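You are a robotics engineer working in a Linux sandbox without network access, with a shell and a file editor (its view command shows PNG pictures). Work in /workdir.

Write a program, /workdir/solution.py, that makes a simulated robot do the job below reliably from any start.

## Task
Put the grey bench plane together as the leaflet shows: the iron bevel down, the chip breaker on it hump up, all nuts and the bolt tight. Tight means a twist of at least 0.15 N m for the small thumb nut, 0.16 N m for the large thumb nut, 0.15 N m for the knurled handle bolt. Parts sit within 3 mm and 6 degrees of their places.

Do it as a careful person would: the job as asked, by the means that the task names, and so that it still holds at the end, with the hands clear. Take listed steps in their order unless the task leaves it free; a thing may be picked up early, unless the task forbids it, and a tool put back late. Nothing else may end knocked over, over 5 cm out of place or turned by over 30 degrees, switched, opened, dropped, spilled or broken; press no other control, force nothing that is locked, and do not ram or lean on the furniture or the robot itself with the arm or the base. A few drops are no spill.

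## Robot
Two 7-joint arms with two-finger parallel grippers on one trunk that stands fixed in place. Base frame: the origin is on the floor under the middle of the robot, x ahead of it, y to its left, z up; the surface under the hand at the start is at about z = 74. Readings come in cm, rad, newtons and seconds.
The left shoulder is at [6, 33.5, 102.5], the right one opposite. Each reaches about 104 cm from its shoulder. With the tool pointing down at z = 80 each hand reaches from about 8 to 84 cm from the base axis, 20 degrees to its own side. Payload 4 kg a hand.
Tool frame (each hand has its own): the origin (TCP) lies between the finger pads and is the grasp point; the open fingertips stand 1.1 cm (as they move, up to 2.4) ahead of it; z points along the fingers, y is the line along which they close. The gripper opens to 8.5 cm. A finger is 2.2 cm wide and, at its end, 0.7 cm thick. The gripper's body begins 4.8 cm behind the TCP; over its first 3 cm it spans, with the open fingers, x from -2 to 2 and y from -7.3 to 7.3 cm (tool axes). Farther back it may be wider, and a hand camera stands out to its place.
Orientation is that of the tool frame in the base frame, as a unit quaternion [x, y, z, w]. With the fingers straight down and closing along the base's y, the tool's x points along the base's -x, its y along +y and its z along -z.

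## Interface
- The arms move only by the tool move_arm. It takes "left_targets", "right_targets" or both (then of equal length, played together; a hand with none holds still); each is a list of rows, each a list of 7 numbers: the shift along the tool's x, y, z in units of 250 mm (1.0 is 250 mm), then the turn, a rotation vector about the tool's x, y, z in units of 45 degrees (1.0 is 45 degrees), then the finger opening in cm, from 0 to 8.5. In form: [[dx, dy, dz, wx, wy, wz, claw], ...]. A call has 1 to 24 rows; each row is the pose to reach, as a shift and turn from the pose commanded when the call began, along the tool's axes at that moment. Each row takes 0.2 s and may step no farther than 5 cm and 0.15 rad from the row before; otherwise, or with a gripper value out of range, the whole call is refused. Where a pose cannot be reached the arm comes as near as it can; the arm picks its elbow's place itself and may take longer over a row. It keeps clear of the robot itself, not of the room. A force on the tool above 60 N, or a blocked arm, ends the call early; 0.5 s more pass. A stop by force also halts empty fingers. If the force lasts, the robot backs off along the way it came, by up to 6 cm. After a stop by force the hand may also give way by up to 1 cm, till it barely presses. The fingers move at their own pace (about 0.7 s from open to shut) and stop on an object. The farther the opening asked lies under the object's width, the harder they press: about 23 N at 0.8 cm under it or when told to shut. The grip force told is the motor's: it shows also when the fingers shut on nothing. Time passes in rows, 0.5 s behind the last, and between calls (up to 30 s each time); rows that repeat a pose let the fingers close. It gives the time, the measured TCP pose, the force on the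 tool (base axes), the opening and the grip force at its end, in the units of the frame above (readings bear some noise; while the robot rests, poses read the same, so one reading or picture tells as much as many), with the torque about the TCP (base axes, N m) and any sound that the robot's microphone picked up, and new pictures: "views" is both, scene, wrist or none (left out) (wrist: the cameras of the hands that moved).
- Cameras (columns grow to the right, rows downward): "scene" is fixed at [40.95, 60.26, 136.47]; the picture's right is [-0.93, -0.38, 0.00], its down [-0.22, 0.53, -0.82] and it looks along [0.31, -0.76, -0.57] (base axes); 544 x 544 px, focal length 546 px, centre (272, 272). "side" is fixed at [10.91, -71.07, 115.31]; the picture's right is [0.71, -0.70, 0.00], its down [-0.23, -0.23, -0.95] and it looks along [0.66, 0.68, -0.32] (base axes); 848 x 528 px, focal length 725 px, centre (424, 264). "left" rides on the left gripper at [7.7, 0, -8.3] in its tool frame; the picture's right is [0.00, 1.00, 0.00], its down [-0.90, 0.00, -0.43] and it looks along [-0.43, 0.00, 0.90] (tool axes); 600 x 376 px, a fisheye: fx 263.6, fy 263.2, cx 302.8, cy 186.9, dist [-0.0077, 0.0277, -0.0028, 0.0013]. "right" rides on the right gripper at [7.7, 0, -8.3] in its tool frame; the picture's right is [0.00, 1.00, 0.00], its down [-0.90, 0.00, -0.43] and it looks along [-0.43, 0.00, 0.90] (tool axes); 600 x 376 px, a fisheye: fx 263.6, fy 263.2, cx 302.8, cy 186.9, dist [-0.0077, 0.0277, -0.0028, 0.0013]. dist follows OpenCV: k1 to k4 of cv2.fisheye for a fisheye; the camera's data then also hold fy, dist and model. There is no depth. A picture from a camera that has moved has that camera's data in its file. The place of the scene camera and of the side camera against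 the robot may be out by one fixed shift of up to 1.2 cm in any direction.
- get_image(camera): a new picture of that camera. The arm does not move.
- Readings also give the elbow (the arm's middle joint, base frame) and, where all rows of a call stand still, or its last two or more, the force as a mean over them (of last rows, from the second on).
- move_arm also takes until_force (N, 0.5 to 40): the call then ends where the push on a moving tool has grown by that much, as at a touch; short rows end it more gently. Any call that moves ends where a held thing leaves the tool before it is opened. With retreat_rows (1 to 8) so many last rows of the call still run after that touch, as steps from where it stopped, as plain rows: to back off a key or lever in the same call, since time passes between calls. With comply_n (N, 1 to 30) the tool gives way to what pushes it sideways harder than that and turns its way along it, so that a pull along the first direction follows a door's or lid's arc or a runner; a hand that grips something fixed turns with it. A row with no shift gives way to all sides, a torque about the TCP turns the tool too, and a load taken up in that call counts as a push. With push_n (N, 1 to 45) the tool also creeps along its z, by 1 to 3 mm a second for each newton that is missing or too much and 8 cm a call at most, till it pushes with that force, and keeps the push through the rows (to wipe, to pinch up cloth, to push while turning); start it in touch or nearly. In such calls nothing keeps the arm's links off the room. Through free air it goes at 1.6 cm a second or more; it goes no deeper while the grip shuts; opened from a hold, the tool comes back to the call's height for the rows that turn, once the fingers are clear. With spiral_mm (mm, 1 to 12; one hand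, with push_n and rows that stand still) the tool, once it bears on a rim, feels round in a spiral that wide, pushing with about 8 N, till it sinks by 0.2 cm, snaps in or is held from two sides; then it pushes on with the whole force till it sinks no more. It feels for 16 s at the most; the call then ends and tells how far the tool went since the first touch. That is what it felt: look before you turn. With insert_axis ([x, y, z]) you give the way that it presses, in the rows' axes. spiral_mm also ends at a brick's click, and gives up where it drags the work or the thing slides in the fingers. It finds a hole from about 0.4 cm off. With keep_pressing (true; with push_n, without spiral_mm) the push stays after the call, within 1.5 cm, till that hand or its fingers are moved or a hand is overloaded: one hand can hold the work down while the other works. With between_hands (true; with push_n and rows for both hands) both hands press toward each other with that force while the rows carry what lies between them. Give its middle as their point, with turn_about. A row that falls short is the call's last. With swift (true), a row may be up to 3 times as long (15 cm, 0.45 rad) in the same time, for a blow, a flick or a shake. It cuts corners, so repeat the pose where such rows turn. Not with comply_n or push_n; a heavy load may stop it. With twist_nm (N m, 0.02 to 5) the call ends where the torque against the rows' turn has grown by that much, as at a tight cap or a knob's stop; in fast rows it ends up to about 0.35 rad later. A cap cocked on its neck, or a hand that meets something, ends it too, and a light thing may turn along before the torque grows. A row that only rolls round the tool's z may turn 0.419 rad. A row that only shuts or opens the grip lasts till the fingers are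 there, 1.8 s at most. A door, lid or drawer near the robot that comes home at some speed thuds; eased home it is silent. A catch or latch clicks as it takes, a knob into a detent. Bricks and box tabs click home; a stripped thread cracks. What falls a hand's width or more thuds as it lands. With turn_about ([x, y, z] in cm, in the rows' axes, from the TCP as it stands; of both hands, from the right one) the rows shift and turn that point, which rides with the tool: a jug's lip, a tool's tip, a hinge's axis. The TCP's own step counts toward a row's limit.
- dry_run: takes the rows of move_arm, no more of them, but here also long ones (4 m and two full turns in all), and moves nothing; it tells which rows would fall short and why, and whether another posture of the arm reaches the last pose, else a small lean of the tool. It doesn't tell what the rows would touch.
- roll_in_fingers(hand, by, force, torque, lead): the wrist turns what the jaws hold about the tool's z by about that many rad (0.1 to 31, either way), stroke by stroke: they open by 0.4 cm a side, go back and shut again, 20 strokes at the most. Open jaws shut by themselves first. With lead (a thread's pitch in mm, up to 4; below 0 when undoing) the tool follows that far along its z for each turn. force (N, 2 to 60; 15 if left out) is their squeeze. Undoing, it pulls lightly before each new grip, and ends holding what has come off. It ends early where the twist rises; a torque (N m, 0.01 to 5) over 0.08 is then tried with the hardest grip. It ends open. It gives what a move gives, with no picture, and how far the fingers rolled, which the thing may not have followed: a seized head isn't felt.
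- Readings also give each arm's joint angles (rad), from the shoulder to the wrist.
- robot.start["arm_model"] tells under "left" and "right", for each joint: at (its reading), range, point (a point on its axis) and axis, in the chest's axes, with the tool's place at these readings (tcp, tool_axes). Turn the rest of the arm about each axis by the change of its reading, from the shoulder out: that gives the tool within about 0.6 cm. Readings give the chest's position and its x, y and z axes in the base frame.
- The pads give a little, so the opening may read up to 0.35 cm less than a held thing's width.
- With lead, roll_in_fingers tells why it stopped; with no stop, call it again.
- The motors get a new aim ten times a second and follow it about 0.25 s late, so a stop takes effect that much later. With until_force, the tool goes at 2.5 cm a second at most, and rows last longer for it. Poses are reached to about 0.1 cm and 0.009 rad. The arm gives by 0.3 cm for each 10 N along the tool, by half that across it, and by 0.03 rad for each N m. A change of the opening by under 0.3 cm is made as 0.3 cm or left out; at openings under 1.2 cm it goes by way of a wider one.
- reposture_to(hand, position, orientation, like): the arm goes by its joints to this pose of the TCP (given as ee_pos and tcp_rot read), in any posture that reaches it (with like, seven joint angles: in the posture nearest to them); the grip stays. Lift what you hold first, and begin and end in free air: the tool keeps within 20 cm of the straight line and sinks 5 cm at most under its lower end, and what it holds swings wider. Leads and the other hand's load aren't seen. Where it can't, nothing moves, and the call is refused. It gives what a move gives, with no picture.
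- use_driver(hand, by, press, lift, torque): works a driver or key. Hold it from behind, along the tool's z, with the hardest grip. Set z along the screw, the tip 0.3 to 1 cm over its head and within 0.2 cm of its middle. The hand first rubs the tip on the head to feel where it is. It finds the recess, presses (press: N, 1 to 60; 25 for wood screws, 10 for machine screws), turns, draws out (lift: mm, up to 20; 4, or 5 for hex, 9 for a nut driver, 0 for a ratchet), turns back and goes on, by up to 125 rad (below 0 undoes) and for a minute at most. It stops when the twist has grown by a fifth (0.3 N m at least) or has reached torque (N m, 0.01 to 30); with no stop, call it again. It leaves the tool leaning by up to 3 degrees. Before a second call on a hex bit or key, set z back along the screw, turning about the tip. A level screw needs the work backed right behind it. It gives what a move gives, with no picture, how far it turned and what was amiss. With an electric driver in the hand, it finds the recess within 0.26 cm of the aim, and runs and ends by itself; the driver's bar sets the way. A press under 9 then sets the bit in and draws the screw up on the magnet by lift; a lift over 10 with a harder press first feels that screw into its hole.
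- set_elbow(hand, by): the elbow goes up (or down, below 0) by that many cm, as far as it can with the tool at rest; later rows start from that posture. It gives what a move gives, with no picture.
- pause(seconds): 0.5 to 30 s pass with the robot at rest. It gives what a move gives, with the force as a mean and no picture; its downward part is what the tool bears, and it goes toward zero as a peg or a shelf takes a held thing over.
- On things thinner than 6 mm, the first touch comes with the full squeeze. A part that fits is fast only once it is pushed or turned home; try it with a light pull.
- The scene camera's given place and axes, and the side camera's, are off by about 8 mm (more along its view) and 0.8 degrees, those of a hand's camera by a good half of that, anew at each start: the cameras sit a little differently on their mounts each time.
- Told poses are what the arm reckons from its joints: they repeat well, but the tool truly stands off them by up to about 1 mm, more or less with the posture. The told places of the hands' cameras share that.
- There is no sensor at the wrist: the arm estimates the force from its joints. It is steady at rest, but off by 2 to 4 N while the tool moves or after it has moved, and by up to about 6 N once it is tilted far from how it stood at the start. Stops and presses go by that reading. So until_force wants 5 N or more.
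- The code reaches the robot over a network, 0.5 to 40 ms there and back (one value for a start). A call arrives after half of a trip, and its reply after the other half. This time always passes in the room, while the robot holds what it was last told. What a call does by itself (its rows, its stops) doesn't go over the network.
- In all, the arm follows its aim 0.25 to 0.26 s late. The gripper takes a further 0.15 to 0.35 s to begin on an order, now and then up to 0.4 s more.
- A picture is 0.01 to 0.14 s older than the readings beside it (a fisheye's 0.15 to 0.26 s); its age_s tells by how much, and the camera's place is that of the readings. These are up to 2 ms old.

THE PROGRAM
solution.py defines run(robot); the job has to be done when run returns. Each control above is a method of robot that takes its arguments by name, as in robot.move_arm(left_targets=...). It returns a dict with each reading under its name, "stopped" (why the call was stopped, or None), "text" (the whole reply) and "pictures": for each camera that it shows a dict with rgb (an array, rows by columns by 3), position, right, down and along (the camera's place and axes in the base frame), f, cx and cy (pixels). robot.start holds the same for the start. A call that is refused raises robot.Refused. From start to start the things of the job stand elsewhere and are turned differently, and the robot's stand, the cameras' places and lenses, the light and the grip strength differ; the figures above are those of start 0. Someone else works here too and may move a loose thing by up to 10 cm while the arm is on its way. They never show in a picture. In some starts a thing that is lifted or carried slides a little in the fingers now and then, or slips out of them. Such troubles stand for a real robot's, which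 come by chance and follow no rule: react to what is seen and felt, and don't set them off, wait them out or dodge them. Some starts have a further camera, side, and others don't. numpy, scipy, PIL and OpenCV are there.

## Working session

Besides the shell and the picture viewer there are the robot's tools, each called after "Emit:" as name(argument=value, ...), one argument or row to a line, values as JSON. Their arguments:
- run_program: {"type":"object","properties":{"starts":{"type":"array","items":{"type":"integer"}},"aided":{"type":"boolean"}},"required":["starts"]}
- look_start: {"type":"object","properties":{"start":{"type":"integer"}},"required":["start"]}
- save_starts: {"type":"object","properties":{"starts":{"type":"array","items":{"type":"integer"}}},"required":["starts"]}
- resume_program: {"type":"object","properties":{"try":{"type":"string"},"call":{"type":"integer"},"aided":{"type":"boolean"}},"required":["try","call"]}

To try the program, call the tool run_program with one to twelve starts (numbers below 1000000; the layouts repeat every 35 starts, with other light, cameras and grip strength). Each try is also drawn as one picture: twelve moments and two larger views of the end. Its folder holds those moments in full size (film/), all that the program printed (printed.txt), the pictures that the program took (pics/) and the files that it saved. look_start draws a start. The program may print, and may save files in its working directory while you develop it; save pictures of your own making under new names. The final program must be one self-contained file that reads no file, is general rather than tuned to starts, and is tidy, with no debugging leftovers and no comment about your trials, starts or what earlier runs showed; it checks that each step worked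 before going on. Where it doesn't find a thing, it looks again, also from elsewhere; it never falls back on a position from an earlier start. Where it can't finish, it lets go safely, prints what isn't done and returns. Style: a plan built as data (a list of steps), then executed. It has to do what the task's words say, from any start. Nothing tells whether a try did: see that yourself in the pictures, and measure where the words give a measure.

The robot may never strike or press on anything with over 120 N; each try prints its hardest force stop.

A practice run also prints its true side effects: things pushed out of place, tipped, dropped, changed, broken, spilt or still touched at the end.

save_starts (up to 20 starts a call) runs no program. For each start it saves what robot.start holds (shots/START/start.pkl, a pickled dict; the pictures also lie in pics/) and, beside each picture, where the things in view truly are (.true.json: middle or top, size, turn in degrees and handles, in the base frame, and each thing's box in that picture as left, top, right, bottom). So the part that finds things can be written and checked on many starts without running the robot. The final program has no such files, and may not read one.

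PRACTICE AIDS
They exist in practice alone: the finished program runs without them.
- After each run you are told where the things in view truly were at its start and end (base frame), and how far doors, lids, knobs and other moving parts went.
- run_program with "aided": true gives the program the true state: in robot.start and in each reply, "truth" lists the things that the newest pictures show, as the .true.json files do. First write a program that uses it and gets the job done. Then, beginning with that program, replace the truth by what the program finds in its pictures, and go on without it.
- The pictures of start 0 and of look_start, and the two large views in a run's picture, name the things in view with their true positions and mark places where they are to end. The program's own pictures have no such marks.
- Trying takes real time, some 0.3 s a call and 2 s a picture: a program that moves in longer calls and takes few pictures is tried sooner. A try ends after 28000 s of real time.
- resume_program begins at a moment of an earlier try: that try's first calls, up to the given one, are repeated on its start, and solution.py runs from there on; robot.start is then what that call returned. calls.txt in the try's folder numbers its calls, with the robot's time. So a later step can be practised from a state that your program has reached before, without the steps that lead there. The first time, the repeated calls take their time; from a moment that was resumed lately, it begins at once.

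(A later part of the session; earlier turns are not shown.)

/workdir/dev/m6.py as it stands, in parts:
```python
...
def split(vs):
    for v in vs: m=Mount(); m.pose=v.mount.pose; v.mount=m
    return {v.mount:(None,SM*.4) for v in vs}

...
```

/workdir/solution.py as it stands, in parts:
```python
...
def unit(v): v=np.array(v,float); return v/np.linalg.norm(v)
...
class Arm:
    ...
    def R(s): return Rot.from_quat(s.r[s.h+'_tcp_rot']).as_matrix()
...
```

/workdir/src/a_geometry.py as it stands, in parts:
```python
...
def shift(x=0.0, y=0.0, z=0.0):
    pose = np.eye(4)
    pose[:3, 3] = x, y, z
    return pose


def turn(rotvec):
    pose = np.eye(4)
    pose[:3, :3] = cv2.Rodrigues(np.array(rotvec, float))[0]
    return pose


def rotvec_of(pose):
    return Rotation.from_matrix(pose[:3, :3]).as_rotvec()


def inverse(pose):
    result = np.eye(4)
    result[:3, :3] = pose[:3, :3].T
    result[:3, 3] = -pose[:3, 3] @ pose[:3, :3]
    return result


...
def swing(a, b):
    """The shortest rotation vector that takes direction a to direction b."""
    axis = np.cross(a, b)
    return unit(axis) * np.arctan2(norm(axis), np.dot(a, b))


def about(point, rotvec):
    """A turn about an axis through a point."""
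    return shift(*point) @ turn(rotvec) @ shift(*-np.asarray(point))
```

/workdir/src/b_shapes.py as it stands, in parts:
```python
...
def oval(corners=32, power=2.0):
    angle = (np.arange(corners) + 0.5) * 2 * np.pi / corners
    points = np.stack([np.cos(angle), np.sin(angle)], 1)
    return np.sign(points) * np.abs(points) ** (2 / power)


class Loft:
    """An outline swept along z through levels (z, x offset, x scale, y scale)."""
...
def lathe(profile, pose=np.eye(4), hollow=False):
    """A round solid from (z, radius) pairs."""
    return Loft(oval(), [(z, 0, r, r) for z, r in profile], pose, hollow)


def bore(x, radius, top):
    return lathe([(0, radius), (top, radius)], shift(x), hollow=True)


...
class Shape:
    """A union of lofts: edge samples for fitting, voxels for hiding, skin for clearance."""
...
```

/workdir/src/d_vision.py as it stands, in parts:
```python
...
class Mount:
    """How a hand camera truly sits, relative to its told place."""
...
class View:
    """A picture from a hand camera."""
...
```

View /tmp/a.png

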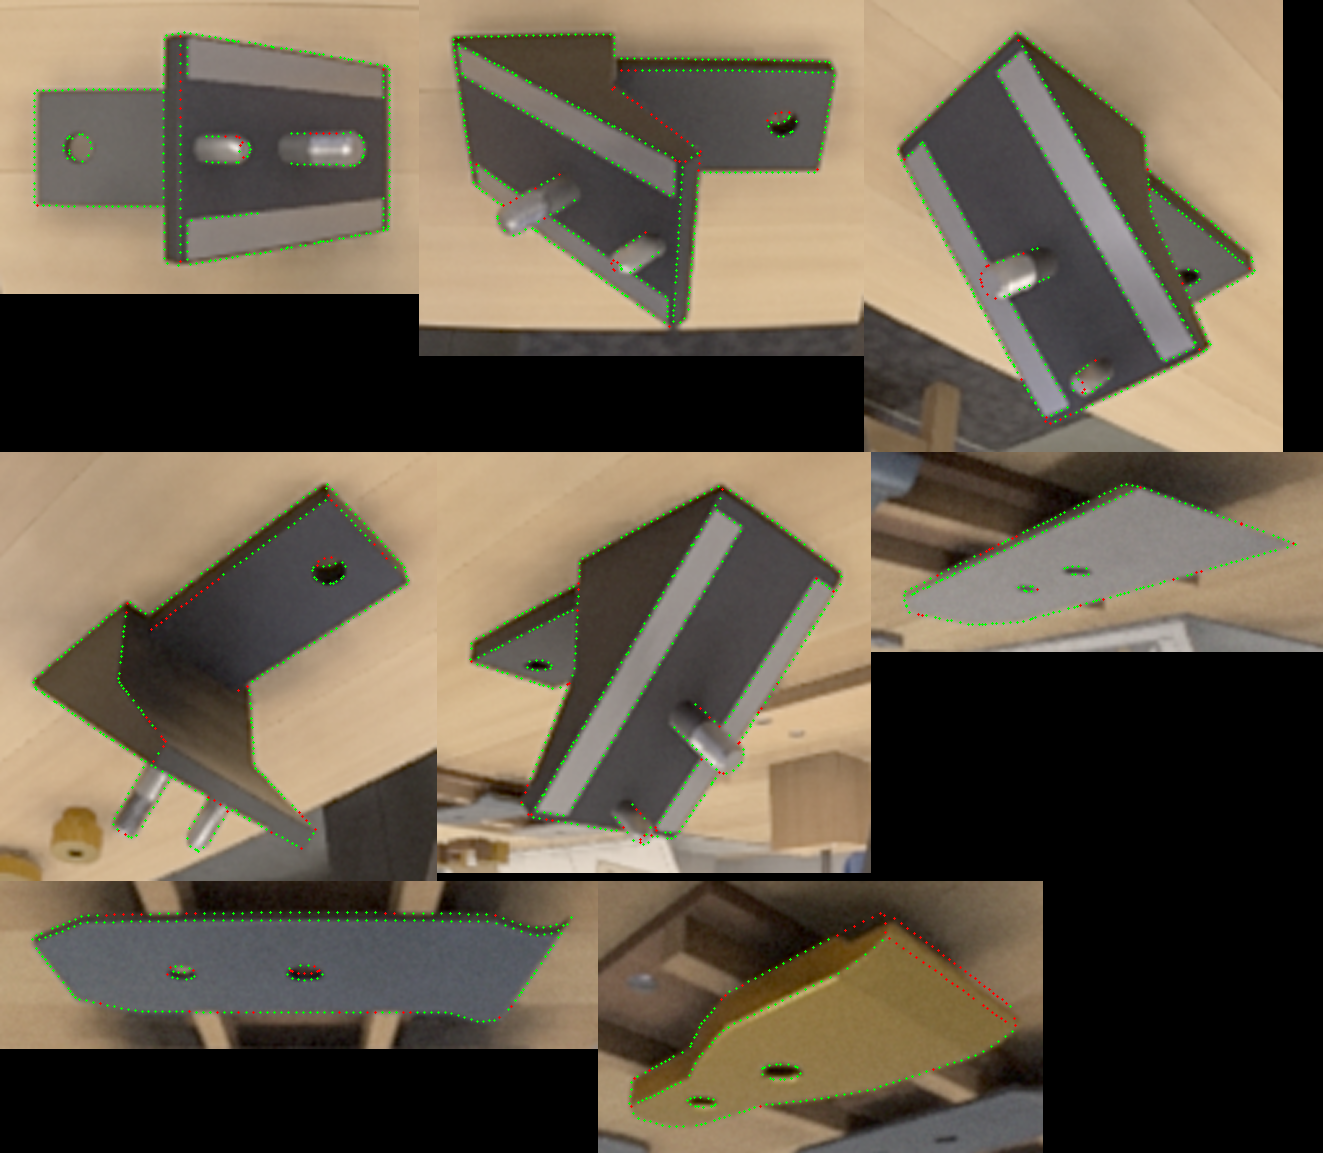

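```bash
cd /workdir; cat > src/c_models.py <<'E'


# ------------------------------------------- the plane's parts, measured in cm
# In every part's frame x runs towards the plane's heel and z along the way it goes on.

BENCH = 74.0
SOLE = 0.5
CHEEK = [(-13.3, 0.78), (-11, 1.17), (-9, 2.15), (-7, 3.79), (-6, 4.31), (-4.7, 4.58),
         (-3.5, 4.49), (-2, 3.77), (0, 2.13), (3, 1.15), (9.7, 0.76)]
HANDLE_SECTIONS = [(0, -3.74, 3.65), (0.9, -3.77, 3.66), (1.5, -2.78, 3.65), (2.1, -1.48, 3.6),
                   (2.7, -1.14, 3.5), (3.8, -0.82, 3.31), (5.5, -0.97, 2.65), (7.5, -1.58, 1.7),
                   (8.4, -1.9, 1.52), (9.3, -2.17, 1.42), (9.8, -2.15, 1.68),
                   (10.3, -2.08, 2.17), (10.9, -1.77, 3.21), (11.38, -1.27, 3.87)]
BED = shift(-10.01) @ turn(-Y * 45 * DEG) @ shift(5.4)

BODY = Shape(
    bar([(x, 0, SOLE, half) for x, half in
         [(-14.8, 1.4), (-14.4, 2.49), (-13.6, 3.1), (11.8, 3.1), (14.3, 2.4), (14.8, 1.15)]]),
    *(bar([(x, 0, top, 0.2) for x, top in CHEEK], shift(y=y)) for y in (-2.9, 2.9)),
    Loft([(-7.81, -2.7), (-6.26, -2.7), (-6.26, 2.7), (-7.81, 2.7)],
         [(0, 0, 1, 1), (SOLE, 0, 1, 1)], hollow=True),
    pin(0.38, 6.72, shift(-12.21, 0, SOLE)), pin(0.3, 1.6, shift(3.6, 0, SOLE)),
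    pin(0.3, 0.9, shift(7.6, 0, SOLE), 0.25), pin(0.3, 0.9, shift(13, 0, SOLE), 0.25),
    bore(10.6, 0.33, SOLE))
FROG = Shape(
    bar([(-9.75, 0, 0.26, 2.6), (-5.06, 0, 4.95, 2.6), (-5.05, 3.11, 4.96, 2.6),
         (-3.55, 5.43, 6.46, 2.6), (-3.15, 6.05, 6.06, 2.6)]),
    bar([(-5.4, 0, 0.72, 1.8), (1.4, 0, 0.72, 1.8)]), bore(0, 0.44, 0.72),
    pin(0.39, 2.15, BED), pin(0.29, 1.28, BED @ shift(3), 0.25),
    *(bar([(-4.65, 0, 0.01, 0.49), (3.54, 0, 0.01, 0.49)], BED @ shift(y=y))
      for y in (-2.08, 2.08)))
HANDLE = Shape(
    Loft(oval(power=3.6), [(z, (a + b) / 2, (b - a) / 2, 1.15 + 0.004 * z)
                           for z, a, b in HANDLE_SECTIONS]),
    bore(0, 0.36, 11.38))
IRON = Shape(
    bar([(-6, 0.24, 0.26, 2.555), (-5.45, 0, 0.26, 2.555), (8.15, 0, 0.26, 2.555),
         (10.52, 0, 0.26, 1.57)]),
    bore(0, 0.44, 0.26), bore(3, 0.35, 0.26))
BREAKER = Shape(
    bar([(-5.85, 0, 0.05, 2.55), (-5.4, 0.25, 0.42, 2.55), (-4.9, 0.32, 0.5, 2.55),
         (-4, 0, 0.18, 2.55), (4.74, 0, 0.18, 2.55), (6.34, 0, 0.18, 1.65)]),
    bore(0, 0.44, 0.18), bore(3, 0.36, 0.18))
CAP = Shape(
    bar([(-4.98, 0.25, 0.35, 2.41), (-4.6, 0.33, 0.67, 2.41), (-3.97, 0.3, 0.84, 2.41),
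         (-3.8, 0, 0.84, 2.41), (-0.8, 0, 0.84, 2.41), (0.79, 0, 0.84, 1.86),
         (1.97, 0, 0.84, 1.27), (4.81, 0, 0.84, 1.15), (5.44, 0, 0.84, 0.55)]),
    bore(0, 0.47, 0.84), bore(3, 0.39, 0.84))
SMALL_NUT = Shape(lathe([(0, 0.76), (0.63, 0.76), (0.63, 1.04), (1.8, 1.04)]), bore(0, 0.325, 1.8))
LARGE_NUT = Shape(lathe([(0, 0.82), (0.45, 0.82), (0.45, 1.59), (1.4, 1.59)]), bore(0, 0.325, 1.4))
RING = Shape(lathe([(0, 1.57), (0.8, 1.57)]), bore(0, 0.43, 0.8))
KNOB = Shape(
    lathe([(0, 1.34), (0.3, 1.27), (0.8, 1.05), (1.4, 0.93), (2, 0.99), (2.5, 1.3), (3, 1.63),
           (3.6, 1.78), (4.2, 1.69), (4.7, 1.42), (5.05, 1.09), (5.2, 0.78)]),
    bore(0, 0.42, 5.2))
BOLT = Shape(lathe([(0, 0.28), (12.1, 0.28), (12.1, 1.09), (13.2, 1.09)]))


# ------------------------------------------------ the gripper, in the tool frame

WIDE = 8.5
PAD = Shape(bar([(-1.17, -3.87, 0.03, 0.25), (1.27, -3.87, 0.03, 0.25)]))


def fingertip(gap):
    """How far the fingertips stand ahead of the TCP at an opening."""
    return np.sqrt(5.72 ** 2 - (gap / 2 - 0.48) ** 2) - 3.2


def hand_boxes(gap):
    """Boxes (low corner, high corner) round the half of the hand with positive y."""
    tip, y = fingertip(gap), gap / 2
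    return np.array([
        [(-1.15, y, tip - 3.9), (1.15, y + 0.7, tip)],
        [(-0.9, y, tip - 4.2), (0.9, y + 1.35, tip - 0.6)],
        [(-1.45, y, tip - 6), (1.45, y + 3.6, tip - 3.8)],
        [(-1.45, y + 1, tip - 7.5), (1.45, max(y + 3.6, 5.6), tip - 5.4)],
        [(-2, max(0.6, y - 1.5), -5.5), (2, y + 1.3, tip - 5.4)],
        [(-2, 0, -10), (2, 7.3, -4.8)],
        [(-5.6, 0, -35), (4.5, 4.5, -8.4)],
        [(3.7, 0, -13), (10.1, 2.2, -8.1)],
        [(3.7, 0, -17.5), (8.6, 4.7, -13.3)]])


def box_corners(box):
    return np.stack(np.meshgrid(*box.T), -1).reshape(-1, 3)


def finger_hulls(gap):
    """Corners of the boxes that the hand's own camera looks at."""
    return [box_corners(box) * [1, side, 1] for box in hand_boxes(gap)[:6] for side in (-1, 1)]
E
cat > src/e_motion.py <<'E'


# ------------------------------------------------------------------ motion

DOWN = turn(X * np.pi)


class Trouble(Exception):
    """A step did not go as planned."""


class Arm:
    """One arm with its gripper and camera."""

    def __init__(self, robot, hand):
        self.robot, self.hand = robot, hand
        self.side = 1 if hand == "left" else -1
        model = robot.start["arm_model"][hand]
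        joints = np.array([*model["point"][1::2], model["tcp"]])
        self.shoulder = joints[0] + robot.start["chest position"]
        self.upper, self.fore, self.stem = norm(np.diff(joints, axis=0), axis=1)
        self.mount = Mount()
        self.claw = WIDE
        self.note(robot.start)
        self.aim = self.pose

    def note(self, reply):
        def reading(name):
            return np.array(reply[f"{self.hand}_{name}"])
        rotation = Rotation.from_quat(reading("tcp_rot")).as_rotvec()
        self.pose = shift(*reading("ee_pos")) @ turn(rotation)
        self.force, self.torque = reading("contact_force"), reading("ft_torque")
        self.gap, self.joints = float(reading("finger_gap")), reading("joint angles")
        self.stopped = reply["stopped"]
        self.reply = reply  # DEV

    def posture(self, pose):
        """Shoulder-to-wrist distance and the three wrist angles, with the elbow up."""
        wrist = pose[:3, 3] - self.stem * pose[:3, 2] - self.shoulder
        distance, line = norm(wrist), unit(wrist)
        along = min((self.upper ** 2 - self.fore ** 2 + distance ** 2) / (2 * distance), self.upper)
        elbow = along * line + np.sqrt(self.upper ** 2 - along ** 2) * unit(Z - line[2] * line)
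        forearm, hinge = unit(wrist - elbow), unit(np.array([-line[1], line[0], 0]))
        x, y, z = forearm @ pose[:3, :3]
        sway = np.arctan2(pose[:3, 2] @ hinge, pose[:3, 2] @ np.cross(hinge, forearm))
        return distance, sway, np.arccos(np.clip(z, -1, 1)), -np.arctan2(y, x)

    def ease(self, pose):
        """How far a pose is from the arm's limits: below 0 out of reach, 1 comfortable."""
        distance, sway, bend, roll = self.posture(pose)
        return min(1, (self.upper + self.fore - 1.5 - distance) / 4, (distance - 26.5) / 5,
                   (2.2 - abs(sway)) / 0.4, (bend - 0.2) / 0.2, (1.95 - bend) / 0.2,
                   (2.75 - abs(roll)) / 0.4)

    def between(self, start, goal, stride=4.0):
        """Poses along a straight line, rolling the way round that the wrist allows."""
        tilt = swing(start[:3, 2], goal[:3, 2])
        twist = rotvec_of(inverse(turn(tilt) @ start) @ goal)[2]
        way = goal[:3, 3] - start[:3, 3]

        def at(t):
            return shift(*way * t) @ about(start[:3, 3], tilt * t) @ start @ turn(Z * twist * t)

        if abs(twist) + norm(way) / 30 > 0.4:
            roll = np.unwrap([self.posture(at(t))[3] for t in np.linspace(0, 1, 6)])[-1]
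            twist -= 2 * np.pi * round(roll / (2 * np.pi))
        rows = int(max(norm(way) / stride, np.hypot(norm(tilt), twist) / 0.12)) + 1
        return [at(k / rows) for k in range(1, rows + 1)]

    def follow(self, poses, claws=None, **options):
        """Play poses as rows of move_arm; False if the robot stopped early."""
        claws = claws or [self.claw] * len(poses)
        for first in range(0, len(poses), 24):
            rows, back = [], inverse(self.aim)
            for pose, claw in zip(poses[first:first + 24], claws[first:first + 24]):
                step = back @ pose
                rows.append(np.r_[step[:3, 3] / 25, rotvec_of(step) / (45 * DEG), claw].tolist())
            self.note(self.robot.move_arm(**{f"{self.hand}_targets": rows}, **options))
            self.aim, self.claw = pose, claw
            if self.stopped or not self.is_at(self.aim, 0.5, 0.03):
                self.aim = self.pose
            if self.stopped:
                return False
        return True

    def is_at(self, pose, distance, angle):
        error = inverse(pose) @ self.pose
        return norm(error[:3, 3]) < distance and norm(rotvec_of(error)) < angle

    def line(self, goal, stride=4.0, **options):
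        return self.follow(self.between(self.aim, goal, stride), **options)

    def grip(self, claw):
        self.follow([self.aim], [float(np.clip(claw, 0, WIDE))])

    def look(self):
        self.note(self.robot.pause(seconds=0.5))
        picture = self.robot.get_image(camera=self.hand)["pictures"][self.hand]
        dev_save(self, picture)  # DEV
        return View(picture, self.mount, self.pose, self.gap)
E
cat > src/z_dev.py <<'E'
import pickle, time  # DEV
np.set_printoptions(suppress=True, linewidth=200, precision=3)  # DEV
DEVN = [0]  # DEV
def dev_save(arm, picture):  # DEV
    DEVN[0] += 1  # DEV
    pickle.dump((picture, {k: v for k, v in arm.reply.items() if k not in ('pictures', 'text')}, arm.hand, arm.mount.pose), open(f'v{DEVN[0]:03d}.pkl', 'wb'))  # DEV
def dev_say(arm, tag):  # DEV
    r = arm.reply; t = [l for l in r['text'].split('\n') if not l.startswith(('left', 'right', 'chest', 'time'))]  # DEV
    print(f"{r['time_s']:.0f}s", tag, arm.pose[:3, 3], 'F', arm.force, 'T', arm.torque, 'gap', arm.gap, r[arm.hand + '_finger_force'], *t)  # DEV
def dev_pose(T):  # DEV
    return f"{np.round(T[:3, 3], 2)}{np.round(rotvec_of(T) / DEG, 1)}"  # DEV
E
cat src/[a-e]_*.py src/z_dev.py > solution.py; cat >> solution.py <<'E'
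def run(robot):
    L=Arm(robot,'left'); R=Arm(robot,'right')
    R.line(shift(32,-52,108)@DOWN@turn(Z*.5)); print(R.joints,R.posture(R.pose))
    R.note(robot.set_elbow(hand='right',by=20)); dev_say(R,'elbow'); print(R.joints,R.posture(R.pose))
    L.line(shift(48,10,95)@DOWN); print(L.joints,L.posture(L.pose))
    L.note(robot.set_elbow(hand='left',by=20)); dev_say(L,'elbow'); print(L.joints,L.posture(L.pose))
    L.aim=L.pose
    for g in (8.5,5.1,2):
        L.grip(g); L.line(shift(48,12,78)@DOWN); dev_say(L,'above')
        L.line(shift(48,12,74.5)@DOWN,.2,until_force=6); dev_say(L,f'touch {fingertip(g)}')
        L.follow([L.aim]*2); dev_say(L,'still')
        L.line(shift(z=1)@L.aim); dev_say(L,'up1')
    B=shift(58,-3,74)@turn(Z*173*DEG)
    for t in robot.start['truth']:
        if 'body' in t['name']: B=shift(*t['centre'][:2],74)@turn(Z*t['yaw']*DEG)
    G=B@shift(-1.6,0,.6+fingertip(6.2))@DOWN@turn(Z*np.pi)
    L.grip(8.5); L.line(shift(z=12)@L.aim); L.line(shift(z=12)@G); L.look(); L.line(G,2); L.grip(0); dev_say(L,'grip')
    L.line(shift(z=4)@G,1); L.look(); dev_say(L,'lift')
    G2=shift(-4,8)@G@turn(-Z*97*DEG)
    L.line(shift(z=4)@G2,2); L.look(); print(L.joints,L.posture(L.pose))
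    L.line(shift(z=-.3)@G2,.5,until_force=6); dev_say(L,'down'); L.grip(8.5); L.line(shift(z=15)@L.aim)
E
```

```text
(no output)
```

Emit:
run_program(
  starts=[3],
  aided=true,
)

```text
start 3: the program ran to its end; ended at 59 s after 37 calls; force stops 0; side effects: none; picture: runs/008_start3/film.png
truly, at the start (base frame, cm): grey plane body middle [58.1, -2.9, 77.6], turned 173.0 degrees; plane frog middle [49.5, -26.8, 75.2], turned -90.0 degrees; plane handle middle [46.2, -14.7, 79.7], turned -140.0 degrees; new plane iron middle [69.0, 25.2, 75.7], turned -90.0 degrees; blued chip breaker middle [60.0, 25.1, 75.9], turned -90.0 degrees; brass lever cap middle [52.8, 24.8, 76.0], turned -89.0 degrees; steel knob ring middle [67.9, -24.9, 74.4], turned 60.0 degrees; plane knob middle [78.3, -17.8, 76.6], turned -146.0 degrees; small thumb nut middle [72.8, -13.4, 74.9], turned -138.0 degrees; knurled handle bolt middle [71.0, -33.5, 81.2], turned -90.0 degrees; large thumb nut middle [64.4, 13.4, 74.7], turned 8.0 degrees; small thumb nut middle [62.4, -15.0, 74.9], turned 1.0 degrees
truly, at the end (base frame, cm): grey plane body middle [55.7, 3.3, 77.6], turned -90.0 degrees; plane frog middle [49.5, -26.8, 75.2], turned -90.0 degrees; plane handle middle [46.2, -14.7, 79.7], turned -140.0 degrees; new plane iron middle [69.0, 25.2, 75.7], turned -90.0 degrees; blued chip breaker middle [60.0, 25.1, 75.9], turned -90.0 degrees; brass lever cap middle [52.8, 24.8, 76.0], turned -89.0 degrees; steel knob ring middle [67.9, -24.9, 74.4], turned 60.0 degrees; plane knob middle [78.3, -17.8, 76.6], turned -146.0 degrees; small thumb nut middle [72.8, -13.4, 74.9], turned -138.0 degrees; knurled handle bolt middle [71.0, -33.5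, 81.2], turned -90.0 degrees; large thumb nut middle [64.4, 13.4, 74.7], turned 8.0 degrees; small thumb nut middle [62.4, -15.0, 74.9], turned 1.0 degrees; wide chip breaker middle [52.0, -54.0, 75.6], turned -90.0 degrees; plane leaflet middle [93.3, 10.8, 87.3], turned -89.0 degrees; narrow chip breaker middle [61.0, -54.0, 75.6], turned -90.0 degrees
258653), np.float64(-0.002162223032656727), np.float64(1.1255553195066283), np.float64(-0.5076986024474647))
15s elbow [48.03 10.   95.01] F [0.3 0.1 0.4] T [-0.18 -0.04  0.2 ] gap 8.53 0.1
[ 0.658  0.49   0.248  1.541 -0.129  1.129 -0.382] (np.float64(53.57699942024086), np.float64(-0.002165030741425399), np.float64(1.125814499536546), np.float64(-0.5094927030466442))
18s above [48.   12.09 78.01] F [ 0.5 -0.1 -0.3] T [0.01 0.04 0.17] gap 8.53 0.1
22s touch 1.1018019480213166 [48.02 12.03 75.12] F [-0.9 -0.2 -0.4] T [-0.13 -0.23  0.19] gap 8.53 0.2 stopped in row 18 (left hand): the force on the tool changed by as much as was asked; the commanded pose now lies on the row's line, as far along as the tool got
23s still [48.02 12.02 75.13] F [-0.9 -0.2 -0.7] T [-0.12 -0.23  0.2 ] gap 8.53 0.0
24s up1 [47.99 12.02 76.09] F [ 0.9 -0.7 -2.7] T [-0.01  0.19 -0.07] gap 8.53 0.0
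26s above [48.   11.98 78.06] F [ 0.9  1.  -1.3] T [-0.35  0.14 -0.1 ] gap 5.13 0.0
28s touch 2.1323071929512833 [48.   11.98 76.12] F [ 0.4  0.8 -0.1] T [-0.18  0.1   0.19] gap 5.13 0.2 stopped in row 12 (left hand): the force on the tool changed by as much as was asked; the commanded pose now lies on the row's line, as far along as the tool got
29s still [48.02 11.97 76.12] F [0.4 0.7 0.1] T [-0.17  0.1   0.19] gap 5.13 0.6
30s up1 [47.97 12.   77.15] F [-0.6  1.3 -3.2] T [-0.26 -0.09 -0.05] gap 5.13 0.1
32s above [47.9  12.05 77.96] F [ 0.7  1.9 -1.1] T [-0.24  0.02  0.08] gap 2.03 0.0
35s touch 2.4963145980537265 [47.9  12.   76.49] F [0.4 1.5 1.4] T [-0.28  0.07  0.1 ] gap 2.03 0.1 stopped in row 10 (left hand): the force on the tool changed by as much as was asked; the commanded pose now lies on the row's line, as far along as the tool got
36s still [47.91 11.99 76.49] F [0.4 1.3 0.8] T [-0.28  0.05  0.1 ] gap 2.03 0.0
36s up1 [48.   12.   77.47] F [ 0.7  0.9 -2. ] T [-0.27  0.08 -0.06] gap 2.03 0.1
46s grip [59.76 -3.09 76.36] F [ 3.  -0.8  0.2] T [-0.16 -0.01  0.01] gap 6.15 26.8
48s lift [59.83 -3.06 80.33] F [ 1.   1.7 -9.2] T [-0.28  0.09  0.13] gap 6.15 26.7
[ 0.803  0.908  0.557  1.356 -0.506  1.025 -1.73 ] (np.float64(58.135561980764365), np.float64(0.004275617818674946), np.float64(0.9495576289117513), np.float64(-2.099918841284311))
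56s down [55.84  4.93 76.38] F [ 0.3  0.4 -8.2] T [-0.23  0.08  0.16] gap 6.15 26.7 stopped in row 9 (left hand): the force on the tool changed by as much as was asked; the commanded pose now lies on the row's line, as far along as the tool got
```

```bash
cd /workdir; ls -la . src dev runs
```

```text
.:
total 76
drwxr-xr-x  8 agent agent  4096 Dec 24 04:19 .
drwxr-xr-x 22 root  root   4096 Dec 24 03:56 ..
drwxr-xr-x  2 agent agent  4096 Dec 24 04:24 dev
-rw-r--r--  1 agent agent   957 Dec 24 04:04 lay.py
-rw-r--r--  1 agent agent   606 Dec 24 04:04 mont.py
drwxr-xr-x  2 agent agent  4096 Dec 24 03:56 pics
drwxr-xr-x  8 agent agent  4096 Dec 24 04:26 runs
drwxr-xr-x 37 agent agent  4096 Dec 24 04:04 shots
-rw-r--r--  1 agent agent   531 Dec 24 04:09 show.py
-rw-r--r--  1 agent agent 25417 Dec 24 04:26 solution.py
drwxr-xr-x  2 agent agent  4096 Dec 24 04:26 src
drwxr-xr-x  3 agent agent  4096 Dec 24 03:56 start0

dev:
total 64
drwxr-xr-x 2 agent agent 4096 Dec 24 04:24 .
drwxr-xr-x 8 agent agent 4096 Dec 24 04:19 ..
-rw-r--r-- 1 agent agent 1564 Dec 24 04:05 base0.py
-rw-r--r-- 1 agent agent 5043 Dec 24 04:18 base1.py
-rw-r--r-- 1 agent agent 3380 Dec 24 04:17 m1.pkl
-rw-r--r-- 1 agent agent 3244 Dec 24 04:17 m1.py
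-rw-r--r-- 1 agent agent  826 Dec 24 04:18 m2.py
-rw-r--r-- 1 agent agent  278 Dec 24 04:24 m3.pkl
-rw-r--r-- 1 agent agent 2393 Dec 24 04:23 m3.py
-rw-r--r-- 1 agent agent  844 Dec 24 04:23 m4.py
-rw-r--r-- 1 agent agent 3929 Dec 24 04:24 m5.py
-rw-r--r-- 1 agent agent 3451 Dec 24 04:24 m6.py
-rw-r--r-- 1 agent agent  488 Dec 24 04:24 oldprims.py
-rw-r--r-- 1 agent agent 1720 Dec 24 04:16 rect.py
-rw-r--r-- 1 agent agent 3223 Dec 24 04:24 sf.py

runs:
total 32
drwxr-xr-x 8 agent agent 4096 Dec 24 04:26 .
drwxr-xr-x 8 agent agent 4096 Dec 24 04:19 ..
drwxr-xr-x 4 agent agent 4096 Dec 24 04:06 003_start1
drwxr-xr-x 4 agent agent 4096 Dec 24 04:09 004_start5
drwxr-xr-x 4 agent agent 4096 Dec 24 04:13 005_start18
drwxr-xr-x 4 agent agent 4096 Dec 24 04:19 006_start30
drwxr-xr-x 4 agent agent 4096 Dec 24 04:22 007_start30
drwxr-xr-x 4 agent agent 4096 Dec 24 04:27 008_start3

src:
total 48
drwxr-xr-x 2 agent agent 4096 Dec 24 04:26 .
drwxr-xr-x 8 agent agent 4096 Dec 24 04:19 ..
-rw-r--r-- 1 agent agent 1205 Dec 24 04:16 a_geometry.py
-rw-r--r-- 1 agent agent 5763 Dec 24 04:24 b_shapes.py
-rw-r--r-- 1 agent agent 4420 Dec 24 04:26 c_models.py
-rw-r--r-- 1 agent agent 7433 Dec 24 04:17 d_vision.py
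-rw-r--r-- 1 agent agent 4536 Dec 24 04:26 e_motion.py
-rw-r--r-- 1 agent agent  739 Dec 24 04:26 z_dev.py
```

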